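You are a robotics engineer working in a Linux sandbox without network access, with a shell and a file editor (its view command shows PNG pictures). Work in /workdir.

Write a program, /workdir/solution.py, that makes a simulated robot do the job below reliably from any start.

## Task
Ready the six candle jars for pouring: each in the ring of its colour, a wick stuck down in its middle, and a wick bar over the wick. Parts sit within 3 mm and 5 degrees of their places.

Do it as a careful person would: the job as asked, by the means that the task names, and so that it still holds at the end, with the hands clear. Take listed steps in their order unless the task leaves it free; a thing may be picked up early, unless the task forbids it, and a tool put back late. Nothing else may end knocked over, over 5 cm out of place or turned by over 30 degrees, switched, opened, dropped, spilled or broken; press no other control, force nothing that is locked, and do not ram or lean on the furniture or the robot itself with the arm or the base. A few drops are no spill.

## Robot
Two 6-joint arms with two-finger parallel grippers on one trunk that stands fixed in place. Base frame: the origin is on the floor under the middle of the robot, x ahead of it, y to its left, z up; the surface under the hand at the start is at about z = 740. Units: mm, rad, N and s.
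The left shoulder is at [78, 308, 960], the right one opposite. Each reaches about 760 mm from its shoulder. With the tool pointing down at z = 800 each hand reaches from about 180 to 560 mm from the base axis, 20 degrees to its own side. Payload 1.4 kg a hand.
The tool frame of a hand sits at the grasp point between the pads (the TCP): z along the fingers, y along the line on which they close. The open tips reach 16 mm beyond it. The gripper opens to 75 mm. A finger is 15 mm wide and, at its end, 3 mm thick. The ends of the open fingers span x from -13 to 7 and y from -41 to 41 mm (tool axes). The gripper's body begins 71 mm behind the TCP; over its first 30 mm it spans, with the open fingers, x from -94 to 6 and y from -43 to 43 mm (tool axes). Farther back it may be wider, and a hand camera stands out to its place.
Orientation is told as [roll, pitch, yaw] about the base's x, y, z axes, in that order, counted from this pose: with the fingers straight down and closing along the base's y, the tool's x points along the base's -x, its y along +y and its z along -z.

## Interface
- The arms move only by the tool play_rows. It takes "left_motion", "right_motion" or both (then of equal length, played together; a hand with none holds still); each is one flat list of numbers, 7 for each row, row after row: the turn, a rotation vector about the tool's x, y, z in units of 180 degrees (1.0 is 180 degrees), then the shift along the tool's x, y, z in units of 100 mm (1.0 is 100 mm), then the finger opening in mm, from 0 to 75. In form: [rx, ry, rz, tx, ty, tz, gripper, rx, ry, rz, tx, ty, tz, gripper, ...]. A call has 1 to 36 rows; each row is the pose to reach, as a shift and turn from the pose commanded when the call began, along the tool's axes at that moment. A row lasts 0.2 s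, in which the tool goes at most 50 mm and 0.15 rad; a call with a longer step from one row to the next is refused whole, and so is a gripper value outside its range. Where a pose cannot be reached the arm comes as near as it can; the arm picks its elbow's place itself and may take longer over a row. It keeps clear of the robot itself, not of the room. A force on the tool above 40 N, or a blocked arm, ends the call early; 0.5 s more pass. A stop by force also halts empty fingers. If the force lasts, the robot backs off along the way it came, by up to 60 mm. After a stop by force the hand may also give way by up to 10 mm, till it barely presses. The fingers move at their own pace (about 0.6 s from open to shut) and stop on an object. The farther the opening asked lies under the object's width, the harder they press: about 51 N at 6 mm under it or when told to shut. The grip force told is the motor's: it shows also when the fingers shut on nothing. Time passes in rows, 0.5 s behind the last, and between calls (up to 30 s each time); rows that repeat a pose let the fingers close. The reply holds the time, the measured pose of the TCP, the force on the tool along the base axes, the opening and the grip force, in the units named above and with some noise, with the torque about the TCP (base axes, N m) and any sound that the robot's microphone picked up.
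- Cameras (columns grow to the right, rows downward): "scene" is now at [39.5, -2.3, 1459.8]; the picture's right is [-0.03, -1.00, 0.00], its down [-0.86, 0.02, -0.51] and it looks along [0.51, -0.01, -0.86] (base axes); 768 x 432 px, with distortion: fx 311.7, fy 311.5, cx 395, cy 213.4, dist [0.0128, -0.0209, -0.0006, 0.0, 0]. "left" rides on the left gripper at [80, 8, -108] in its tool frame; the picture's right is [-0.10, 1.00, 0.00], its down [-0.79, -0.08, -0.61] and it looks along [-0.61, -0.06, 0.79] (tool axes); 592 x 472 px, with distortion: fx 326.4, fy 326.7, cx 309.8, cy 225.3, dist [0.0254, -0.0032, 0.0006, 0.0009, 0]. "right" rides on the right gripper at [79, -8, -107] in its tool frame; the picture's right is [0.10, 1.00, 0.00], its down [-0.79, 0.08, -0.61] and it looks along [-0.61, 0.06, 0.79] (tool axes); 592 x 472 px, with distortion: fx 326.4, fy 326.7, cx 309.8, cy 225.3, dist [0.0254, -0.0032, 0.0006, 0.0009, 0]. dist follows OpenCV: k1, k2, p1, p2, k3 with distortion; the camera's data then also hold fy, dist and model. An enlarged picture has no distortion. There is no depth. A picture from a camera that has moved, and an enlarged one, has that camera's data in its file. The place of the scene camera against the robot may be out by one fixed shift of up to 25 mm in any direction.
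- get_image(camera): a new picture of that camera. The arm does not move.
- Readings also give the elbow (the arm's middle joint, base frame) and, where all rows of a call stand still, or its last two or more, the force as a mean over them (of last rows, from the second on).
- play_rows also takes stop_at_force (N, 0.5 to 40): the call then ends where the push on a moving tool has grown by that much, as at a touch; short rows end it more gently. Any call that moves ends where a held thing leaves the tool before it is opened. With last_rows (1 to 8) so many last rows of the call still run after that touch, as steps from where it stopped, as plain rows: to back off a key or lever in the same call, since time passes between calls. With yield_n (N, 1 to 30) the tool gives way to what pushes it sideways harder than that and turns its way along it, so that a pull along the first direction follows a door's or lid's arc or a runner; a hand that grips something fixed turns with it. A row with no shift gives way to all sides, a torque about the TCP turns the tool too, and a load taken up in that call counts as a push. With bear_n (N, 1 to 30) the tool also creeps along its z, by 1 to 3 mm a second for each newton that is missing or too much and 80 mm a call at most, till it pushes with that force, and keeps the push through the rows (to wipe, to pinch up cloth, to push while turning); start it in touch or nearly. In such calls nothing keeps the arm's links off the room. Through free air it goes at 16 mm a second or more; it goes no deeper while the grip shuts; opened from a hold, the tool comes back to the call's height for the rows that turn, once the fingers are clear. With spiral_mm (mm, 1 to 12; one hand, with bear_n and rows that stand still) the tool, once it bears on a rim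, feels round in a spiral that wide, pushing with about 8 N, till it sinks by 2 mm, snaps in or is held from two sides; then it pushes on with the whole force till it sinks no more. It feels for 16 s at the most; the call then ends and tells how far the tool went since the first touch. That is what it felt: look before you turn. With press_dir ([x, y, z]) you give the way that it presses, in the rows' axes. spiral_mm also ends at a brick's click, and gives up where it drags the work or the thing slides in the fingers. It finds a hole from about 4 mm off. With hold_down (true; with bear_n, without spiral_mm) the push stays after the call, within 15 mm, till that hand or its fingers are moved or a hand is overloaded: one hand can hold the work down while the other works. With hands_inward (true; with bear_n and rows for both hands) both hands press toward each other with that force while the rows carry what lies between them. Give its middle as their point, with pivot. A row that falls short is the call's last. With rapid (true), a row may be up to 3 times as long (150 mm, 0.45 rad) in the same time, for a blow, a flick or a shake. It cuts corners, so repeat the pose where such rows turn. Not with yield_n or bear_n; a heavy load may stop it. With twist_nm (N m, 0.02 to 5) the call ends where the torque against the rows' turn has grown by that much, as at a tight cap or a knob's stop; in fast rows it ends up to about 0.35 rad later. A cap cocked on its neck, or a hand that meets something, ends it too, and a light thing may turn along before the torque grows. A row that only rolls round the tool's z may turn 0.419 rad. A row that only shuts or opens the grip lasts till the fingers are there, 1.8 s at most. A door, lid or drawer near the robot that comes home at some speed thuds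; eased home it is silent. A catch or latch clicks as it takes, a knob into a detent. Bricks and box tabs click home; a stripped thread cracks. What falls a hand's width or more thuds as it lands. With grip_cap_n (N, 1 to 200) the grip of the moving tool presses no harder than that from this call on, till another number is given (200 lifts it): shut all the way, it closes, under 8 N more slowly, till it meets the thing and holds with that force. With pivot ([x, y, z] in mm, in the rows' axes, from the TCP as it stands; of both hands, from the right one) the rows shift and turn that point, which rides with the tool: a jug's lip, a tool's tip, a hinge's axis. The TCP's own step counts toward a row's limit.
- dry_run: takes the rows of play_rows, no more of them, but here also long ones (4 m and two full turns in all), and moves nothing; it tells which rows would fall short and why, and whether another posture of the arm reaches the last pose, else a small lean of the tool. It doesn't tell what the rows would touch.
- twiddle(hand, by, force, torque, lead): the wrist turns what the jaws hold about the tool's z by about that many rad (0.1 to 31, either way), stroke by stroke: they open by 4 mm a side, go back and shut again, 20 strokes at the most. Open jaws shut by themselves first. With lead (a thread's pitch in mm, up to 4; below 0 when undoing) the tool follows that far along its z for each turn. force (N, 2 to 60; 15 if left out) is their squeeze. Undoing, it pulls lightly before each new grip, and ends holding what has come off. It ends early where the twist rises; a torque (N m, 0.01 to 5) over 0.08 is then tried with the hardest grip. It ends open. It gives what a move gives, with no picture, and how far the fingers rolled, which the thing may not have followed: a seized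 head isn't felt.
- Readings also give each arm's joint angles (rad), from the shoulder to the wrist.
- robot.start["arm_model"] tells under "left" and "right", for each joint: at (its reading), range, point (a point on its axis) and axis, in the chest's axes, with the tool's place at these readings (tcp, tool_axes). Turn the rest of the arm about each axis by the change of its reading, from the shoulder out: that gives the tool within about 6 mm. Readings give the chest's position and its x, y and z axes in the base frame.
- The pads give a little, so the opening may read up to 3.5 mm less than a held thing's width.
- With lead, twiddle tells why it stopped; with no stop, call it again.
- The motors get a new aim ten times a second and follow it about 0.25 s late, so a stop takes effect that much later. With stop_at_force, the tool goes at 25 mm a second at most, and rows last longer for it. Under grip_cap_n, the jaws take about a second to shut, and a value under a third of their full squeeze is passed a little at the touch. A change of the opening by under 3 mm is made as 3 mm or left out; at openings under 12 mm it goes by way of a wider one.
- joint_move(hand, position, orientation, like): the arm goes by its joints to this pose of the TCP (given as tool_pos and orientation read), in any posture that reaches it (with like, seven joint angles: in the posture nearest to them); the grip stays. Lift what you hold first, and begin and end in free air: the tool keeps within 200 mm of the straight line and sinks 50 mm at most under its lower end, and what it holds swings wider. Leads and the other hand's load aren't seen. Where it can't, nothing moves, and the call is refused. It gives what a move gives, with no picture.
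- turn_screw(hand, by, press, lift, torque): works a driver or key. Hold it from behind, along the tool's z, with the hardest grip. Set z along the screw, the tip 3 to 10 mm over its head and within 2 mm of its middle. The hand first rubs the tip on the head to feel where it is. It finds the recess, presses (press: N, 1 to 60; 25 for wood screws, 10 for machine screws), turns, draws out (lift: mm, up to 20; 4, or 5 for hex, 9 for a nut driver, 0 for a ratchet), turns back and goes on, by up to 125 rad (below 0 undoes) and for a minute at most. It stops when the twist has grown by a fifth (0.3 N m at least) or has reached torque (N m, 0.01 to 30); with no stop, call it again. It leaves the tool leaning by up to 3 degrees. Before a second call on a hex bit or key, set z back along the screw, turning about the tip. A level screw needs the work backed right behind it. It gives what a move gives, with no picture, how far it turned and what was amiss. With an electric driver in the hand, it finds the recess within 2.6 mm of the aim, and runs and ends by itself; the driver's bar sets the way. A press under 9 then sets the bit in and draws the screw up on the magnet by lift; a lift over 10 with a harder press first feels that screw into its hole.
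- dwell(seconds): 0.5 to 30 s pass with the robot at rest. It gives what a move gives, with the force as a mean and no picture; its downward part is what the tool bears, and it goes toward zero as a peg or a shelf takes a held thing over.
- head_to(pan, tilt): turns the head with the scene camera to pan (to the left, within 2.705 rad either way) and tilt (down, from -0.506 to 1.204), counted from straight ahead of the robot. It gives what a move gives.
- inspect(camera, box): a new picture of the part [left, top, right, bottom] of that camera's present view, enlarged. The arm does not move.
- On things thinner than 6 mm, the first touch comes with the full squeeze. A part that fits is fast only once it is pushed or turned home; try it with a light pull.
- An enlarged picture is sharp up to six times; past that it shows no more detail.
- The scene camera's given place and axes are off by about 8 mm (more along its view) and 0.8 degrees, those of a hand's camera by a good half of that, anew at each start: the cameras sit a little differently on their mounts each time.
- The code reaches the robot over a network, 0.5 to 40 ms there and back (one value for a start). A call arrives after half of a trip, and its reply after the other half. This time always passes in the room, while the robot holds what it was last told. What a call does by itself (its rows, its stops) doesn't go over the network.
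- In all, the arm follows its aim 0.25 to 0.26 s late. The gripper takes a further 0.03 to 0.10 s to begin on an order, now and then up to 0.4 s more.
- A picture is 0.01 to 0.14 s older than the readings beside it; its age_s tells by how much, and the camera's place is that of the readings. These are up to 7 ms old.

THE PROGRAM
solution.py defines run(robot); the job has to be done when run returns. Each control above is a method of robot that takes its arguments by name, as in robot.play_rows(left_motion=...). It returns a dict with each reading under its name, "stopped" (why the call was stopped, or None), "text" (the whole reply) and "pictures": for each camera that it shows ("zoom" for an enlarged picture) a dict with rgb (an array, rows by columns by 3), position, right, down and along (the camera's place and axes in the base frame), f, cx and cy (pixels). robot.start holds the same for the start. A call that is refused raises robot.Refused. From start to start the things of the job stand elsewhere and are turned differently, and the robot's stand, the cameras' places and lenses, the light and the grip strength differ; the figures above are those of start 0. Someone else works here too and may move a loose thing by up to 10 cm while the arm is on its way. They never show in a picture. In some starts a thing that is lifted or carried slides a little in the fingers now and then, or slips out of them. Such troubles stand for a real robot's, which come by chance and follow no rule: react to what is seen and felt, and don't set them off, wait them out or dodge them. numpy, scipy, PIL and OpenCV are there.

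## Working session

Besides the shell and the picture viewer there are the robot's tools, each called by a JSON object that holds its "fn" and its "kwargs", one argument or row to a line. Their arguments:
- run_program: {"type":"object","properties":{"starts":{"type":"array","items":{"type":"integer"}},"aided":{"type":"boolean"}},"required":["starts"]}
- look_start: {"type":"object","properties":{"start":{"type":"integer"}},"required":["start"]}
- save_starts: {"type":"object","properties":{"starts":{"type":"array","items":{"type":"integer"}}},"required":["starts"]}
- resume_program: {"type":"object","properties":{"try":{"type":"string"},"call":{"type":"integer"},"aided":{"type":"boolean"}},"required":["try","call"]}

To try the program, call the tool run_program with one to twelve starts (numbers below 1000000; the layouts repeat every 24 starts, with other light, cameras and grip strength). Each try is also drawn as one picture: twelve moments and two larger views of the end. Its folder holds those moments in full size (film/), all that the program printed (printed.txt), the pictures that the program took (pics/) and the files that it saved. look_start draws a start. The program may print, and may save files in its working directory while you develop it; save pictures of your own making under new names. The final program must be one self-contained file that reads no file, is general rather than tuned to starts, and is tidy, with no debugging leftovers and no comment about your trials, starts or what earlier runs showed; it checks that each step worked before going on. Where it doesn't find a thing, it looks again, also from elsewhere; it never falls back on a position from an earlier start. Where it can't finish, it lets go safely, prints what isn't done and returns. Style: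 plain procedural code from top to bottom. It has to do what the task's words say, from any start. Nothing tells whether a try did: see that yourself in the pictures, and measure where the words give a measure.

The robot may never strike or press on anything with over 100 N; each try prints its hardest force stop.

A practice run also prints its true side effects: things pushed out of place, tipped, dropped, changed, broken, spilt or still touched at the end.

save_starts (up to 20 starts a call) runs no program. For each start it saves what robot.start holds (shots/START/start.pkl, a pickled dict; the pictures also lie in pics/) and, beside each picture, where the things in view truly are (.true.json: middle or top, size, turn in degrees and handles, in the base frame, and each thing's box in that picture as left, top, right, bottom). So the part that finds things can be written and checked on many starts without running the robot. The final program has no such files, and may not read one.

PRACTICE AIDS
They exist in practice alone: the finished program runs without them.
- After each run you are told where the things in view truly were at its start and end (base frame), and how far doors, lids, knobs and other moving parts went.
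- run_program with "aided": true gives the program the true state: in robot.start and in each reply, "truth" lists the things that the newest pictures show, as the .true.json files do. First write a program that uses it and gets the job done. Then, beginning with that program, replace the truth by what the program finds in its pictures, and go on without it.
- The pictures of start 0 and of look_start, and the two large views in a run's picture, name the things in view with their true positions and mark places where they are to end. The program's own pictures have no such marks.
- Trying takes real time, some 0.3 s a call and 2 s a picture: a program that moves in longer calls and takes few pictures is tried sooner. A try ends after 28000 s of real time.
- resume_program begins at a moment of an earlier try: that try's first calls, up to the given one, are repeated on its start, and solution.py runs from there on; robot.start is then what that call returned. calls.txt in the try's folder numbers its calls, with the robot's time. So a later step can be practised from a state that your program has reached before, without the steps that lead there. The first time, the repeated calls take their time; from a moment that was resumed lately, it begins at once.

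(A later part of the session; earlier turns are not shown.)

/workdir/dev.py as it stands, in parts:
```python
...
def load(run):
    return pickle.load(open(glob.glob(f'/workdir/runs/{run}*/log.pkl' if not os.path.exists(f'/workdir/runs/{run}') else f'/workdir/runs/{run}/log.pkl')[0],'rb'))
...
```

{"fn": "run_program", "kwargs": {
  "starts": [126,124,132,133,134,135,136,137,138,139,140,150]
}}

```text
start 126: the program ran to its end; ended at 1660 s after 1203 calls; force stops 0; side effects: none; picture: runs/058_start126/film.png
truly, at the start (base frame, mm): candle jar middle [509.0, 299.0, 770.0], turned 146.0 degrees; tabbed wick middle [364.0, -241.0, 789.0], turned -92.0 degrees; wick bar middle [578.0, -259.0, 747.0], turned 5.0 degrees; candle jar middle [735.0, 323.0, 770.0], turned -135.0 degrees; tabbed wick middle [362.0, -301.0, 789.0], turned -92.0 degrees; wick bar middle [691.0, -278.0, 747.0], turned 14.0 degrees; candle jar middle [630.0, 272.0, 770.0], turned -39.0 degrees; tabbed wick middle [360.0, -361.0, 789.0], turned -92.0 degrees; wick bar middle [667.0, -341.0, 747.0], turned -25.0 degrees; candle jar middle [600.0, 176.0, 770.0], turned -33.0 degrees; tabbed wick middle [424.0, -243.0, 789.0], turned -92.0 degrees; wick bar middle [517.0, -373.0, 747.0], turned 1.0 degrees; candle jar middle [395.0, 103.0, 770.0], turned -11.0 degrees; tabbed wick middle [422.0, -303.0, 789.0], turned -92.0 degrees; wick bar middle [575.0, -429.0, 747.0], turned -11.0 degrees; candle jar middle [698.0, 158.0, 770.0], turned -70.0 degrees
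truly, at the end (base frame, mm): candle jar middle [524.0, 32.0, 782.0], turned 117.0 degrees; tabbed wick middle [616.0, 33.0, 802.0], turned -52.0 degrees; wick bar middle [617.0, -60.0, 815.0], turned 89.0 degrees; candle jar middle [524.0, -60.0, 782.0], turned -143.0 degrees; tabbed wick middle [616.0, -154.0, 802.0], turned -80.0 degrees; wick bar middle [615.0, 33.0, 815.0], turned 91.0 degrees; candle jar middle [525.0, -153.0, 782.0], turned -80.0 degrees; tabbed wick middle [524.0, -153.0, 802.0], turned -63.0 degrees; wick bar middle [523.0, -60.0, 815.0], turned 90.0 degrees; candle jar middle [615.0, 32.0, 782.0], turned 6.0 degrees; tabbed wick middle [617.0, -60.0, 802.0], turned -81.0 degrees; wick bar middle [524.0, 32.0, 815.0], turned 90.0 degrees; candle jar middle [617.0, -60.0, 782.0], turned -39.0 degrees; tabbed wick middle [525.0, 31.0, 802.0], turned -62.0 degrees; wick bar middle [616.0, -152.0, 815.0], turned 90.0 degrees; candle jar middle [615.0, -152.0, 782.0], turned -121.0 degrees
Setback: the jar is not where it was.
Setback: stopped in row 9 (left hand): the arm was blocked; the commanded pose is now the measured one.

start 124: the program ran to its end; ended at 1561 s after 1129 calls; force stops 0; side effects: none; picture: runs/058_start124/film.png
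truly, at the start (base frame, mm): tabbed wick middle [362.0, -225.0, 789.0], turned -89.0 degrees; wick bar middle [711.0, -236.0, 747.0], turned -124.0 degrees; candle jar middle [486.0, 209.0, 770.0], turned 137.0 degrees; tabbed wick middle [363.0, -285.0, 789.0], turned -89.0 degrees; wick bar middle [563.0, -295.0, 747.0], turned 13.0 degrees; candle jar middle [499.0, 343.0, 770.0], turned -127.0 degrees; tabbed wick middle [364.0, -345.0, 789.0], turned -89.0 degrees; wick bar middle [525.0, -372.0, 747.0], turned -3.0 degrees; candle jar middle [672.0, 211.0, 770.0], turned -167.0 degrees; tabbed wick middle [422.0, -224.0, 789.0], turned -89.0 degrees; wick bar middle [640.0, -387.0, 747.0], turned 13.0 degrees; candle jar middle [625.0, 381.0, 770.0], turned -15.0 degrees; tabbed wick middle [423.0, -284.0, 789.0], turned -89.0 degrees; wick bar middle [552.0, -474.0, 747.0], turned -26.0 degrees; candle jar middle [399.0, 116.0, 770.0], turned 30.0 degrees; tabbed wick middle [424.0, -344.0, 789.0], turned -89.0 degrees
truly, at the end (base frame, mm): candle jar middle [523.0, 32.0, 782.0], turned 23.0 degrees; tabbed wick middle [617.0, 32.0, 802.0], turned -56.0 degrees; wick bar middle [524.0, -60.0, 815.0], turned -90.0 degrees; candle jar middle [525.0, -60.0, 782.0], turned 112.0 degrees; tabbed wick middle [524.0, 32.0, 802.0], turned -60.0 degrees; wick bar middle [615.0, -152.0, 815.0], turned 91.0 degrees; candle jar middle [523.0, -152.0, 782.0], turned -169.0 degrees; tabbed wick middle [524.0, -152.0, 802.0], turned -64.0 degrees; wick bar middle [616.0, 33.0, 815.0], turned -90.0 degrees; candle jar middle [616.0, 32.0, 782.0], turned -170.0 degrees; tabbed wick middle [616.0, -58.0, 802.0], turned -80.0 degrees; wick bar middle [523.0, 31.0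, 815.0], turned 91.0 degrees; candle jar middle [617.0, -60.0, 782.0], turned -63.0 degrees; tabbed wick middle [616.0, -153.0, 802.0], turned -79.0 degrees; wick bar middle [617.0, -59.0, 815.0], turned 90.0 degrees; candle jar middle [617.0, -152.0, 782.0], turned -24.0 degrees
Setback: stopped in row 5 (left hand): the held thing left the tool; the commanded pose is now the measured one.
Setback: the jar does not go into its ring.
Setback: stopped in row 1 (right hand): the held thing left the tool; the commanded pose is now the measured one.

start 132: the program ran to its end; ended at 1447 s after 1082 calls; force stops 0; side effects: none; picture: runs/058_start132/film.png
truly, at the start (base frame, mm): candle jar middle [517.0, 314.0, 770.0], turned -142.0 degrees; tabbed wick middle [397.0, -199.0, 789.0], turned -72.0 degrees; wick bar middle [586.0, -111.0, 747.0], turned 5.0 degrees; candle jar middle [347.0, 268.0, 770.0], turned 43.0 degrees; tabbed wick middle [415.0, -256.0, 789.0], turned -72.0 degrees; wick bar middle [614.0, -158.0, 747.0], turned 9.0 degrees; candle jar middle [765.0, 402.0, 770.0], turned -149.0 degrees; tabbed wick middle [434.0, -313.0, 789.0], turned -72.0 degrees; wick bar middle [585.0, -209.0, 747.0], turned 8.0 degrees; candle jar middle [539.0, 420.0, 770.0], turned 132.0 degrees; tabbed wick middle [454.0, -180.0, 789.0], turned -72.0 degrees; wick bar middle [721.0, -226.0, 747.0], turned 16.0 degrees; candle jar middle [232.0, 283.0, 770.0], turned 88.0 degrees; tabbed wick middle [473.0, -237.0, 789.0], turned -72.0 degrees; wick bar middle [591.0, -282.0, 747.0], turned 10.0 degrees; candle jar middle [314.0, 105.0, 770.0], turned 112.0 degrees
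truly, at the end (base frame, mm): candle jar middle [565.0, 90.0, 782.0], turned -169.0 degrees; tabbed wick middle [567.0, 183.0, 802.0], turned -27.0 degrees; wick bar middle [473.0, 181.0, 815.0], turned 90.0 degrees; candle jar middle [473.0, 90.0, 782.0], turned 6.0 degrees; tabbed wick middle [475.0, -1.0, 802.0], turned -44.0 degrees; wick bar middle [566.0, -3.0, 815.0], turned 90.0 degrees; candle jar middle [475.0, -2.0, 782.0], turned -164.0 degrees; tabbed wick middle [474.0, 91.0, 802.0], turned -28.0 degrees; wick bar middle [566.0, 89.0, 815.0], turned 89.0 degrees; candle jar middle [566.0, 183.0, 782.0], turned 104.0 degrees; tabbed wick middle [566.0, 90.0, 802.0], turned -44.0 degrees; wick bar middle [474.0, -2.0, 815.0], turned 89.0 degrees; candle jar middle [473.0, 182.0, 782.0], turned 103.0 degrees; tabbed wick middle [473.0, 181.0, 802.0], turned -32.0 degrees; wick bar middle [566.0, 183.0, 815.0], turned -89.0 degrees; candle jar middle [566.0, -2.0, 782.0], turned 85.0 degrees

start 133: the program ran to its end; ended at 1603 s after 1236 calls; force stops 1, the hardest at 40 N; side effects: none; picture: runs/058_start133/film.png
truly, at the start (base frame, mm): candle jar middle [332.0, 167.0, 770.0], turned -111.0 degrees; tabbed wick middle [384.0, -149.0, 789.0], turned -81.0 degrees; wick bar middle [672.0, -64.0, 747.0], turned 101.0 degrees; candle jar middle [447.0, 333.0, 770.0], turned -16.0 degrees; tabbed wick middle [393.0, -208.0, 789.0], turned -81.0 degrees; wick bar middle [570.0, -119.0, 747.0], turned 8.0 degrees; candle jar middle [458.0, 577.0, 770.0], turned 149.0 degrees; tabbed wick middle [402.0, -268.0, 789.0], turned -81.0 degrees; wick bar middle [663.0, -168.0, 747.0], turned 8.0 degrees; candle jar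 middle [545.0, 492.0, 770.0], turned 179.0 degrees; tabbed wick middle [443.0, -140.0, 789.0], turned -81.0 degrees; wick bar middle [550.0, -191.0, 747.0], turned 20.0 degrees; candle jar middle [277.0, 269.0, 770.0], turned 47.0 degrees; tabbed wick middle [452.0, -199.0, 789.0], turned -81.0 degrees; wick bar middle [653.0, -224.0, 747.0], turned -26.0 degrees; candle jar middle [610.0, 308.0, 770.0], turned 128.0 degrees
truly, at the end (base frame, mm): candle jar middle [566.0, 90.0, 782.0], turned -106.0 degrees; tabbed wick middle [566.0, 181.0, 802.0], turned -40.0 degrees; wick bar middle [473.0, -3.0, 815.0], turned 90.0 degrees; candle jar middle [473.0, 89.0, 782.0], turned -73.0 degrees; tabbed wick middle [475.0, 182.0, 802.0], turned -43.0 degrees; wick bar middle [566.0, 90.0, 815.0], turned 90.0 degrees; candle jar middle [566.0, 182.0, 782.0], turned 104.0 degrees; tabbed wick middle [473.0, -3.0, 802.0], turned -51.0 degrees; wick bar middle [566.0, -3.0, 815.0], turned 90.0 degrees; candle jar middle [474.0, -3.0, 782.0], turned 97.0 degrees; tabbed wick middle [566.0, 90.0, 802.0], turned -60.0 degrees; wick bar middle [565.0, 182.0, 815.0], turned -90.0 degrees; candle jar middle [474.0, 182.0, 782.0], turned 42.0 degrees; tabbed wick middle [473.0, 89.0, 802.0], turned -53.0 degrees; wick bar middle [473.0, 89.0, 815.0], turned 90.0 degrees; candle jar middle [567.0, -2.0, 782.0], turned 96.0 degrees
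Setback: stopped in row 5 (right hand): the held thing left the tool; the commanded pose is now the measured one.
Setback: the bar is not where it was.
Setback: stopped in row 1 (right hand): the force on the tool passed its limit at 40 N (the readings are from after the stop); the commanded pose is now the measured one.

start 134: the program ran to its end; ended at 1344 s after 1001 calls; force stops 2, the hardest at 40 N; side effects: none; picture: runs/058_start134/film.png
truly, at the start (base frame, mm): candle jar middle [549.0, 404.0, 770.0], turned -126.0 degrees; tabbed wick middle [369.0, -234.0, 789.0], turned -83.0 degrees; wick bar middle [684.0, -144.0, 747.0], turned 1.0 degrees; candle jar middle [362.0, 60.0, 770.0], turned 170.0 degrees; tabbed wick middle [376.0, -293.0, 789.0], turned -83.0 degrees; wick bar middle [558.0, -215.0, 747.0], turned 12.0 degrees; candle jar middle [415.0, 508.0, 770.0], turned 18.0 degrees; tabbed wick middle [384.0, -353.0, 789.0], turned -83.0 degrees; wick bar middle [608.0, -286.0, 747.0], turned 33.0 degrees; candle jar middle [480.0, 244.0, 770.0], turned 167.0 degrees; tabbed wick middle [429.0, -227.0, 789.0], turned -83.0 degrees; wick bar middle [573.0, -361.0, 747.0], turned 1.0 degrees; candle jar middle [603.0, 279.0, 770.0], turned -35.0 degrees; tabbed wick middle [436.0, -286.0, 789.0], turned -83.0 degrees; wick bar middle [651.0, -408.0, 747.0], turned 5.0 degrees; candle jar middle [694.0, 19.0, 770.0], turned 106.0 degrees
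truly, at the end (base frame, mm): candle jar middle [566.0, -10.0, 782.0], turned -166.0 degrees; tabbed wick middle [566.0, 82.0, 802.0], turned -43.0 degrees; wick bar middle [473.0, -102.0, 815.0], turned 90.0 degrees; candle jar middle [565.0, -102.0, 782.0], turned 136.0 degrees; tabbed wick middle [475.0, -11.0, 802.0], turned -52.0 degrees; wick bar middle [565.0, 83.0, 815.0], turned -88.0 degrees; candle jar middle [566.0, 83.0, 782.0], turned -33.0 degrees; tabbed wick middle [474.0, -103.0, 802.0], turned -81.0 degrees; wick bar middle [475.0, -11.0, 815.0], turned 93.0 degrees; candle jar middle [475.0, -102.0, 782.0], turned 130.0 degrees; tabbed wick middle [564.0, -10.0, 802.0], turned -64.0 degrees; wick bar middle [565.0, -10.0, 815.0], turned 90.0 degrees; candle jar middle [473.0, 82.0, 782.0], turned -60.0 degrees; tabbed wick middle [565.0, -102.0, 802.0], turned -63.0 degrees; wick bar middle [473.0, 82.0, 815.0], turned 89.0 degrees; candle jar middle [474.0, -11.0, 782.0], turned 71.0 degrees
Setback: the jar is not where it was.
Setback: stopped in row 1 (left hand): the force on the tool passed its limit at 40 N (the readings are from after the stop); the commanded pose is now the measured one.
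Setback: stopped in row 1 (left hand): the force on the tool passed its limit at 40 N (the readings are from after the stop); the commanded pose is now the measured one.

start 135: the program ran to its end; ended at 1359 s after 1025 calls; force stops 0; side effects: none; picture: runs/058_start135/film.png
truly, at the start (base frame, mm): candle jar middle [490.0, 427.0, 770.0], turned 42.0 degrees; tabbed wick middle [340.0, -319.0, 789.0], turned -79.0 degrees; wick bar middle [651.0, -232.0, 747.0], turned 39.0 degrees; candle jar middle [362.0, 60.0, 770.0], turned 123.0 degrees; tabbed wick middle [352.0, -378.0, 789.0], turned -79.0 degrees; wick bar middle [529.0, -252.0, 747.0], turned 31.0 degrees; tabbed wick middle [364.0, -437.0, 789.0], turned -79.0 degrees; wick bar middle [622.0, -314.0, 747.0], turned -16.0 degrees; candle jar middle [573.0, 157.0, 770.0], turned -108.0 degrees; tabbed wick middle [399.0, -308.0, 789.0], turned -79.0 degrees; wick bar middle [617.0, -399.0, 747.0], turned -168.0 degrees; candle jar middle [322.0, 197.0, 770.0], turned -120.0 degrees; tabbed wick middle [411.0, -366.0, 789.0], turned -79.0 degrees; wick bar middle [555.0, -497.0, 747.0], turned -36.0 degrees; candle jar middle [592.0, 347.0, 770.0], turned -70.0 degrees; tabbed wick middle [423.0, -425.0, 789.0], turned -79.0 degrees
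truly, at the end (base frame, mm): candle jar middle [473.0, 32.0, 782.0], turned -9.0 degrees; tabbed wick middle [473.0, 31.0, 802.0], turned -35.0 degrees; wick bar middle [472.0, -61.0, 815.0], turned 90.0 degrees; candle jar middle [565.0, -152.0, 782.0], turned 88.0 degrees; tabbed wick middle [565.0, -152.0, 802.0], turned -47.0 degrees; wick bar middle [473.0, 32.0, 815.0], turned 90.0 degrees; candle jar middle [474.0, -151.0, 782.0], turned -60.0 degrees; tabbed wick middle [566.0, 32.0, 802.0], turned -15.0 degrees; wick bar middle [566.0, -61.0, 815.0], turned 89.0 degrees; candle jar middle [566.0, 31.0, 782.0], turned -121.0 degrees; tabbed wick middle [473.0, -152.0, 802.0], turned -58.0 degrees; wick bar middle [565.0, -152.0, 815.0], turned -90.0 degrees; candle jar middle [566.0, -61.0, 782.0], turned -159.0 degrees; tabbed wick middle [566.0, -61.0, 802.0], turned -44.0 degrees; wick bar middle [566.0, 31.0, 815.0], turned 91.0 degrees; candle jar middle [473.0, -61.0, 782.0], turned -118.0 degrees

start 136: the program ran to its end; ended at 1493 s after 1150 calls; force stops 2, the hardest at 40 N; side effects: none; picture: runs/058_start136/film.png
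truly, at the start (base frame, mm): tabbed wick middle [329.0, -221.0, 789.0], turned -62.0 degrees; wick bar middle [627.0, -186.0, 747.0], turned 49.0 degrees; candle jar middle [317.0, -76.0, 770.0], turned 70.0 degrees; tabbed wick middle [357.0, -274.0, 789.0], turned -62.0 degrees; wick bar middle [605.0, -255.0, 747.0], turned -3.0 degrees; candle jar middle [363.0, 83.0, 770.0], turned 102.0 degrees; tabbed wick middle [385.0, -328.0, 789.0], turned -62.0 degrees; wick bar middle [537.0, -328.0, 747.0], turned -1.0 degrees; candle jar middle [755.0, 247.0, 770.0], turned 170.0 degrees; tabbed wick middle [383.0, -193.0, 789.0], turned -62.0 degrees; wick bar middle [751.0, -310.0, 747.0], turned -147.0 degrees; candle jar middle [529.0, 338.0, 770.0], turned 68.0 degrees; tabbed wick middle [410.0, -247.0, 789.0], turned -62.0 degrees; wick bar middle [592.0, -520.0, 747.0], turned 112.0 degrees; candle jar middle [320.0, 297.0, 770.0], turned -97.0 degrees; tabbed wick middle [438.0, -300.0, 789.0], turned -62.0 degrees
truly, at the end (base frame, mm): candle jar middle [473.0, 82.0, 782.0], turned -16.0 degrees; tabbed wick middle [565.0, -10.0, 802.0], turned -28.0 degrees; wick bar middle [474.0, 83.0, 815.0], turned 90.0 degrees; candle jar middle [567.0, -102.0, 782.0], turned 42.0 degrees; tabbed wick middle [473.0, -101.0, 802.0], turned -90.0 degrees; wick bar middle [567.0, -103.0, 815.0], turned 90.0 degrees; candle jar middle [567.0, 82.0, 782.0], turned 114.0 degrees; tabbed wick middle [473.0, 82.0, 802.0], turned -13.0 degrees; wick bar middle [566.0, 81.0, 815.0], turned -88.0 degrees; candle jar middle [474.0, -102.0, 782.0], turned 159.0 degrees; tabbed wick middle [565.0, 81.0, 802.0], turned -26.0 degrees; wick bar middle [472.0, -102.0,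 815.0], turned -90.0 degrees; candle jar middle [566.0, -9.0, 782.0], turned 30.0 degrees; tabbed wick middle [474.0, -9.0, 802.0], turned -32.0 degrees; wick bar middle [474.0, -10.0, 815.0], turned -90.0 degrees; candle jar middle [474.0, -10.0, 782.0], turned -104.0 degrees
Setback: the jar is not where it was.
Setback: stopped in row 1 (left hand): the force on the tool passed its limit at 40 N (the readings are from after the stop); the commanded pose is now the measured one.
Setback: the bar is not seen at its place.
Setback: stopped in row 1 (left hand): the force on the tool passed its limit at 40 N (the readings are from after the stop); the commanded pose is now the measured one.

start 137: the program ran to its end; ended at 1311 s after 977 calls; force stops 1, the hardest at 40 N; side effects: none; picture: runs/058_start137/film.png
truly, at the start (base frame, mm): candle jar middle [642.0, 70.0, 770.0], turned -38.0 degrees; tabbed wick middle [301.0, -217.0, 789.0], turned -78.0 degrees; wick bar middle [610.0, -190.0, 747.0], turned 37.0 degrees; candle jar middle [605.0, 404.0, 770.0], turned -96.0 degrees; tabbed wick middle [314.0, -276.0, 789.0], turned -78.0 degrees; wick bar middle [490.0, -199.0, 747.0], turned -22.0 degrees; candle jar middle [442.0, 461.0, 770.0], turned 73.0 degrees; tabbed wick middle [327.0, -334.0, 789.0], turned -78.0 degrees; wick bar middle [726.0, -263.0, 747.0], turned 81.0 degrees; candle jar middle [503.0, 213.0, 770.0], turned -20.0 degrees; tabbed wick middle [360.0, -204.0, 789.0], turned -78.0 degrees; wick bar middle [519.0, -372.0, 747.0], turned -44.0 degrees; candle jar middle [406.0, 315.0, 770.0], turned -154.0 degrees; tabbed wick middle [372.0, -263.0, 789.0], turned -78.0 degrees; wick bar middle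 [672.0, -380.0, 747.0], turned -90.0 degrees; candle jar middle [359.0, -43.0, 770.0], turned -91.0 degrees
truly, at the end (base frame, mm): candle jar middle [474.0, 81.0, 782.0], turned -44.0 degrees; tabbed wick middle [566.0, 82.0, 802.0], turned -35.0 degrees; wick bar middle [564.0, -11.0, 815.0], turned 90.0 degrees; candle jar middle [474.0, -10.0, 782.0], turned -143.0 degrees; tabbed wick middle [474.0, -10.0, 802.0], turned -37.0 degrees; wick bar middle [474.0, 82.0, 815.0], turned 90.0 degrees; candle jar middle [566.0, 82.0, 782.0], turned 26.0 degrees; tabbed wick middle [566.0, -103.0, 802.0], turned -37.0 degrees; wick bar middle [474.0, -103.0, 815.0], turned 90.0 degrees; candle jar middle [475.0, -103.0, 782.0], turned -44.0 degrees; tabbed wick middle [564.0, -9.0, 802.0], turned -67.0 degrees; wick bar middle [566.0, 82.0, 815.0], turned -89.0 degrees; candle jar middle [565.0, -10.0, 782.0], turned 171.0 degrees; tabbed wick middle [475.0, -102.0, 802.0], turned -59.0 degrees; wick bar middle [474.0, -10.0, 815.0], turned 91.0 degrees; candle jar middle [566.0, -102.0, 782.0], turned -110.0 degrees
Setback: stopped in row 1 (right hand): the force on the tool passed its limit at 40 N (the readings are from after the stop); the commanded pose is now the measured one.

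start 138: the program ran to its end; ended at 1380 s after 1048 calls; force stops 1, the hardest at 40 N; side effects: none; picture: runs/058_start138/film.png
truly, at the start (base frame, mm): candle jar middle [555.0, 288.0, 770.0], turned -143.0 degrees; tabbed wick middle [351.0, -176.0, 789.0], turned -79.0 degrees; wick bar middle [658.0, -114.0, 747.0], turned 115.0 degrees; candle jar middle [462.0, 288.0, 770.0], turned -87.0 degrees; tabbed wick middle [362.0, -234.0, 789.0], turned -79.0 degrees; wick bar middle [519.0, -167.0, 747.0], turned -12.0 degrees; candle jar middle [249.0, 349.0, 770.0], turned -148.0 degrees; tabbed wick middle [373.0, -293.0, 789.0], turned -79.0 degrees; wick bar middle [714.0, -186.0, 747.0], turned 3.0 degrees; candle jar middle [677.0, 365.0, 770.0], turned -19.0 degrees; tabbed wick middle [410.0, -164.0, 789.0], turned -79.0 degrees; wick bar middle [537.0, -253.0, 747.0], turned 9.0 degrees; candle jar middle [565.0, 521.0, 770.0], turned -149.0 degrees; tabbed wick middle [421.0, -223.0, 789.0], turned -79.0 degrees; wick bar middle [642.0, -269.0, 747.0], turned 2.0 degrees; candle jar middle [459.0, 463.0, 770.0], turned -140.0 degrees
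truly, at the end (base frame, mm): candle jar middle [474.0, 131.0, 782.0], turned -164.0 degrees; tabbed wick middle [566.0, 131.0, 802.0], turned -44.0 degrees; wick bar middle [475.0, -53.0, 815.0], turned -88.0 degrees; candle jar middle [474.0, 40.0, 782.0], turned -116.0 degrees; tabbed wick middle [565.0, -51.0, 802.0], turned -80.0 degrees; wick bar middle [476.0, 131.0, 815.0], turned 89.0 degrees; candle jar middle [566.0, 132.0, 782.0], turned 96.0 degrees; tabbed wick middle [474.0, 130.0, 802.0], turned -43.0 degrees; wick bar middle [474.0, 40.0, 815.0], turned 90.0 degrees; candle jar middle [474.0, -52.0, 782.0], turned -95.0 degrees; tabbed wick middle [566.0, 39.0, 802.0], turned -54.0 degrees; wick bar middle [565.0, 132.0, 815.0], turned 91.0 degrees; candle jar middle [567.0, 40.0, 782.0], turned 159.0 degrees; tabbed wick middle [474.0, 40.0, 802.0], turned -63.0 degrees; wick bar middle [567.0, 39.0, 815.0], turned 90.0 degrees; candle jar middle [566.0, -51.0, 782.0], turned 164.0 degrees
Setback: stopped in row 1 (right hand): the force on the tool passed its limit at 40 N (the readings are from after the stop); the commanded pose is now the measured one.

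start 139: the program ran to its end; ended at 1382 s after 1052 calls; force stops 0; side effects: none; picture: runs/058_start139/film.png
truly, at the start (base frame, mm): tabbed wick middle [301.0, -172.0, 789.0], turned -78.0 degrees; wick bar middle [502.0, -258.0, 747.0], turned -26.0 degrees; candle jar middle [623.0, 194.0, 770.0], turned 77.0 degrees; tabbed wick middle [313.0, -231.0, 789.0], turned -78.0 degrees; wick bar middle [595.0, -253.0, 747.0], turned 0.0 degrees; candle jar middle [248.0, 243.0, 770.0], turned 77.0 degrees; tabbed wick middle [325.0, -290.0, 789.0], turned -78.0 degrees; wick bar middle [773.0, -227.0, 747.0], turned -173.0 degrees; candle jar middle [712.0, 392.0, 770.0], turned 129.0 degrees; tabbed wick middle [360.0, -160.0, 789.0], turned -78.0 degrees; wick bar middle [706.0, -271.0, 747.0], turned -5.0 degrees; candle jar middle [394.0, 401.0, 770.0], turned 43.0 degrees; tabbed wick middle [372.0, -219.0, 789.0], turned -78.0 degrees; wick bar middle [588.0, -398.0, 747.0], turned 14.0 degrees; candle jar middle [327.0, 66.0, 770.0], turned 120.0 degrees; tabbed wick middle [384.0, -278.0, 789.0], turned -78.0 degrees
truly, at the end (base frame, mm): candle jar middle [566.0, -11.0, 782.0], turned 53.0 degrees; tabbed wick middle [475.0, 80.0, 802.0], turned -42.0 degrees; wick bar middle [474.0, 81.0, 815.0], turned 91.0 degrees; candle jar middle [474.0, -10.0, 782.0], turned 51.0 degrees; tabbed wick middle [473.0, -103.0, 802.0], turned -66.0 degrees; wick bar middle [566.0, 82.0, 815.0], turned 90.0 degrees; candle jar middle [566.0, 82.0, 782.0], turned 11.0 degrees; tabbed wick middle [475.0, -10.0, 802.0], turned -44.0 degrees; wick bar middle [472.0, -103.0, 815.0], turned -90.0 degrees; candle jar middle [474.0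, -103.0, 782.0], turned 63.0 degrees; tabbed wick middle [567.0, 81.0, 802.0], turned -46.0 degrees; wick bar middle [474.0, -10.0, 815.0], turned 91.0 degrees; candle jar middle [474.0, 82.0, 782.0], turned -1.0 degrees; tabbed wick middle [567.0, -102.0, 802.0], turned -70.0 degrees; wick bar middle [567.0, -102.0, 815.0], turned 90.0 degrees; candle jar middle [566.0, -102.0, 782.0], turned 87.0 degrees
Setback: the jar is not seen in its ring.

start 140: the program ran to its end; ended at 1350 s after 1001 calls; force stops 1, the hardest at 40 N; side effects: none; picture: runs/058_start140/film.png
truly, at the start (base frame, mm): tabbed wick middle [303.0, -250.0, 789.0], turned -76.0 degrees; wick bar middle [663.0, -265.0, 747.0], turned -83.0 degrees; candle jar middle [567.0, 234.0, 770.0], turned 39.0 degrees; tabbed wick middle [317.0, -309.0, 789.0], turned -76.0 degrees; wick bar middle [563.0, -340.0, 747.0], turned -15.0 degrees; candle jar middle [699.0, 390.0, 770.0], turned -133.0 degrees; tabbed wick middle [332.0, -367.0, 789.0], turned -76.0 degrees; wick bar middle [461.0, -434.0, 747.0], turned -2.0 degrees; candle jar middle [552.0, 114.0, 770.0], turned 106.0 degrees; tabbed wick middle [361.0, -236.0, 789.0], turned -76.0 degrees; wick bar middle [637.0, -446.0, 747.0], turned -5.0 degrees; candle jar middle [390.0, 411.0, 770.0], turned 70.0 degrees; tabbed wick middle [376.0, -294.0, 789.0], turned -76.0 degrees; wick bar middle [482.0, -509.0, 747.0], turned 13.0 degrees; candle jar middle [335.0, 93.0, 770.0], turned 114.0 degrees; tabbed wick middle [390.0, -352.0, 789.0], turned -76.0 degrees
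truly, at the end (base frame, mm): candle jar middle [474.0, -19.0, 782.0], turned -104.0 degrees; tabbed wick middle [566.0, -201.0, 802.0], turned -74.0 degrees; wick bar middle [566.0, -19.0, 815.0], turned 90.0 degrees; candle jar middle [474.0, -109.0, 782.0], turned -5.0 degrees; wick bar middle [473.0, -19.0, 815.0], turned 90.0 degrees; candle jar middle [474.0, -203.0, 782.0], turned 151.0 degrees; tabbed wick middle [474.0, -201.0, 802.0], turned -49.0 degrees; wick bar middle [566.0, -201.0, 815.0], turned 88.0 degrees; candle jar middle [567.0, -18.0, 782.0], turned 94.0 degrees; tabbed wick middle [566.0, -18.0, 802.0], turned -56.0 degrees; wick bar middle [564.0, -111.0, 815.0], turned 92.0 degrees; candle jar middle [566.0, -110.0, 782.0], turned 41.0 degrees; tabbed wick middle [566.0, -110.0, 802.0], turned -55.0 degrees; wick bar middle [474.0, -110.0, 815.0], turned 90.0 degrees; candle jar middle [566.0, -201.0, 782.0], turned 69.0 degrees; tabbed wick middle [474.0, -109.0, 802.0], turned -43.0 degrees
Setback: the jar is not where it was.
Setback: stopped in row 1 (right hand): the force on the tool passed its limit at 40 N (the readings are from after the stop); the commanded pose is now the measured one.
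Not done: the bar of ring 6.

start 150: the program ran to its end; ended at 1622 s after 1200 calls; force stops 1, the hardest at 40 N; side effects: none; picture: runs/058_start150/film.png
truly, at the start (base frame, mm): candle jar middle [509.0, 299.0, 770.0], turned 146.0 degrees; tabbed wick middle [364.0, -241.0, 789.0], turned -92.0 degrees; wick bar middle [578.0, -259.0, 747.0], turned 5.0 degrees; candle jar middle [735.0, 323.0, 770.0], turned -135.0 degrees; tabbed wick middle [362.0, -301.0, 789.0], turned -92.0 degrees; wick bar middle [691.0, -278.0, 747.0], turned 14.0 degrees; candle jar middle [630.0, 272.0, 770.0], turned -39.0 degrees; tabbed wick middle [360.0, -361.0, 789.0], turned -92.0 degrees; wick bar middle [667.0, -341.0, 747.0], turned -25.0 degrees; candle jar middle [600.0, 176.0, 770.0], turned -33.0 degrees; tabbed wick middle [424.0, -243.0, 789.0], turned -92.0 degrees; wick bar middle [517.0, -373.0, 747.0], turned 1.0 degrees; candle jar middle [395.0, 103.0, 770.0], turned -11.0 degrees; tabbed wick middle [422.0, -303.0, 789.0], turned -92.0 degrees; wick bar middle [575.0, -429.0, 747.0], turned -11.0 degrees; candle jar middle [698.0, 158.0, 770.0], turned -70.0 degrees
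truly, at the end (base frame, mm): candle jar middle [524.0, 32.0, 782.0], turned 116.0 degrees; tabbed wick middle [616.0, 30.0, 802.0], turned -54.0 degrees; wick bar middle [616.0, -59.0, 815.0], turned 90.0 degrees; candle jar middle [523.0, -60.0, 782.0], turned -141.0 degrees; tabbed wick middle [525.0, 32.0, 802.0], turned -55.0 degrees; wick bar middle [617.0, 31.0, 815.0], turned 92.0 degrees; candle jar middle [524.0, -152.0, 782.0], turned -77.0 degrees; tabbed wick middle [615.0, -152.0, 802.0], turned -65.0 degrees; wick bar middle [524.0, -60.0, 815.0], turned 90.0 degrees; candle jar middle [616.0, 31.0, 782.0], turned -45.0 degrees; tabbed wick middle [523.0, -151.0, 802.0], turned -84.0 degrees; wick bar middle [523.0, 32.0, 815.0], turned 90.0 degrees; candle jar middle [617.0, -60.0, 782.0], turned -40.0 degrees; tabbed wick middle [522.0, -60.0, 802.0], turned -61.0 degrees; wick bar middle [616.0, -151.0, 815.0], turned 90.0 degrees; candle jar middle [615.0, -152.0, 782.0], turned -116.0 degrees
Setback: stopped in row 9 (left hand): the arm was blocked; the commanded pose is now the measured one.
Setback: stopped in row 1 (right hand): the force on the tool passed its limit at 40 N (the readings are from after the stop); the commanded pose is now the measured one.
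```

```bash
cd /workdir && cp -r src src_058 && cp solution.py src_058/solution_058.py.txt && cat runs/058_start140/printed.txt && tail -30 runs/058_start140/calls.txt | cut -c1-200 && ls shots | tr '\n' ' '
```

```text
Setback: the jar is not where it was.
Setback: stopped in row 1 (right hand): the force on the tool passed its limit at 40 N (the readings are from after the stop); the commanded pose is now the measured one.
Not done: the bar of ring 6.
972 1297.2 s inspect
973 1298.4 s inspect
974 1298.5 s inspect
975 1299.2 s inspect
976 1300.2 s inspect
977 1304.7 s play_rows
978 1305.7 s dwell
979 1305.7 s get_image
980 1310.9 s play_rows
981 1311.9 s dwell
982 1311.9 s get_image
983 1315.6 s play_rows
984 1316.7 s dwell
985 1316.7 s get_image
986 1322.8 s play_rows
987 1323.8 s dwell
988 1323.8 s get_image
989 1329.4 s play_rows
990 1330.1 s joint_move
991 1332.7 s play_rows
992 1333.7 s dwell
993 1333.7 s get_image
994 1337.6 s play_rows
995 1338.6 s dwell
996 1338.6 s get_image
997 1342.9 s play_rows
998 1343.9 s dwell
999 1343.9 s get_image
1000 1349.1 s play_rows
1001 1349.8 s joint_move
0 1 10 11 12 13 14 15 16 17 18 19 2 20 21 22 23 24 25 26 27 28 29 3 30 31 32 33 34 35 36 37 38 39 4 5 6 7 8 9 
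```

View /workdir/runs/058_start140/film.png

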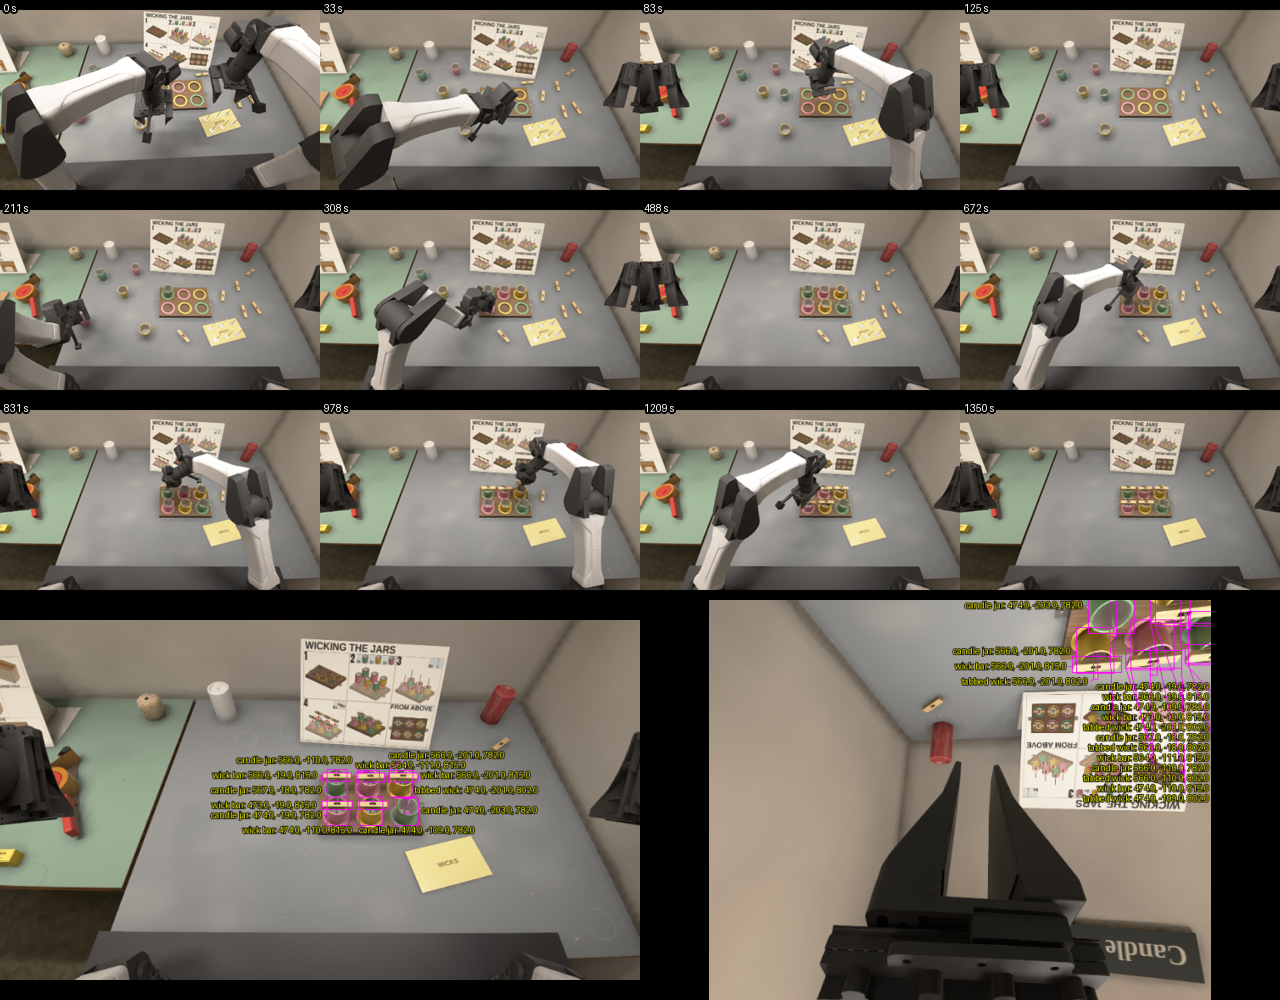

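```bash
cd /workdir && ls shots/20 shots/20/pics; python3 - <<'E'
import json,glob,numpy as np
for s in range(24):
    seen={}
    for f in glob.glob(f'/workdir/shots/{s}/pics/*.true.json')+glob.glob(f'/workdir/shots/{s}/*.true.json'):
        d=json.load(open(f))
        things=d if isinstance(d,list) else d.get('things',d)
        for t in things:
            if 'bar' in t.get('name',''):
                seen[tuple(np.round(t['middle']))]=t.get('turn',t.get('turned',t.get('turn_deg')))
    far=sorted(((np.linalg.norm(np.array(p)-[60,-300,960]),p,a) for p,a in seen.items()),reverse=True)[:2]
    print(s,len(seen),[(round(d),p,a) for d,p,a in far])
E
cat t60.py; ls runs | grep -E "start(20|44|68|92|116|140)$"
```

```text
shots/20:
pics
start.pkl

shots/20/pics:
000_left.json
000_left.png
000_left.true.json
000_right.json
000_right.png
000_right.true.json
000_scene.json
000_scene.png
000_scene.true.json
from dev import *
from multiprocessing import Pool
def plan(k):
    s=first_scene(k); out=[]; t0=time.process_time()
    if DX is not None:
        tr=truth(k); off=np.median([min(((t.pose[:2,3]-x['centre'][:2]) for x in tr if 'tab' in x['name']),key=np.linalg.norm) for t in s.things if t.kind=='wick'],axis=0)
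        for a in s.arms: a.calibration=USUAL_CALIBRATION.copy(); a.calibration[:2]=off+[DX,0]; a.calibration[8]=DX/4.2*DEG
    if not FULL: fill(s)
    for n in range(40):
        m=(preparing_move(s) if open_rings(s,'jar') else None) or next(filter(None,(next_move(s,kk) for kk in KINDS)),None)
        if m is None: break
        t=m.thing; arm=m.pick.arm; arm.q=parked(arm); arm.grip=m.pick.opening
        tl=round(np.arccos(-m.pick.tool[2,2])/DEG); bend=elbow_bend(joints_for(arm,m.pick.tool))/DEG
        if m.place is None: out.append('TURN:%d/t%do%db%d'%(m.pick.cost,tl,m.pick.hold[2] if m.pick.hold else -1,bend)); t.pose=m.pick.part; s.setbacks.append(m.pick.tool); continue
        roll=lean(m.place.part)/DEG
        if m.ring is None: out.append('%s-%s:%d/t%do%db%d'%(t.kind[0],arm.hand[0],m.pick.cost,tl,m.pick.hold[2],bend))
        else: out.append('%s%s%s:%d+%d%s'%(t.kind[0],m.ring,arm.hand[0],m.pick.cost,m.place.cost,'r%d'%round(roll) if roll>1 else ''))
        if m.ring is None: t.pose=m.place.part
        else: t.pose,t.ring,t.good=seat(s,t.kind,m.ring),m.ring,True
    if BRIEF: return '%d:%d%s'%(k,sum(bool(t.good) for t in s.things),''.join(' [%s %s]'%(t.kind,t.pose[:2,3].round()) for t in s.things if not t.good and t.kind==next(kk for kk in KINDS if open_rings(s,kk))))+''.join(' %s%s'%(kk,open_rings(s,kk)) for kk in KINDS if open_rings(s,kk))
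    return '%d %.0fs %d %s'%(k,time.process_time()-t0,sum(bool(t.good) for t in s.things),' '.join(out))
FULL='full' in sys.argv; DX=next((float(a[3:]) for a in sys.argv if a.startswith('dx=')),None); BRIEF='brief' in sys.argv
ks=[int(a) for a in sys.argv[1:] if a.isdigit()] or range(24)
with Pool(2) as p:
    for line in p.imap(plan,ks): print(line)
020_start20
022_start20
049_start20
056_start92
058_start140Traceback (most recent call last):
  File "<stdin>", line 9, in <module>
KeyError: 'middle'
```

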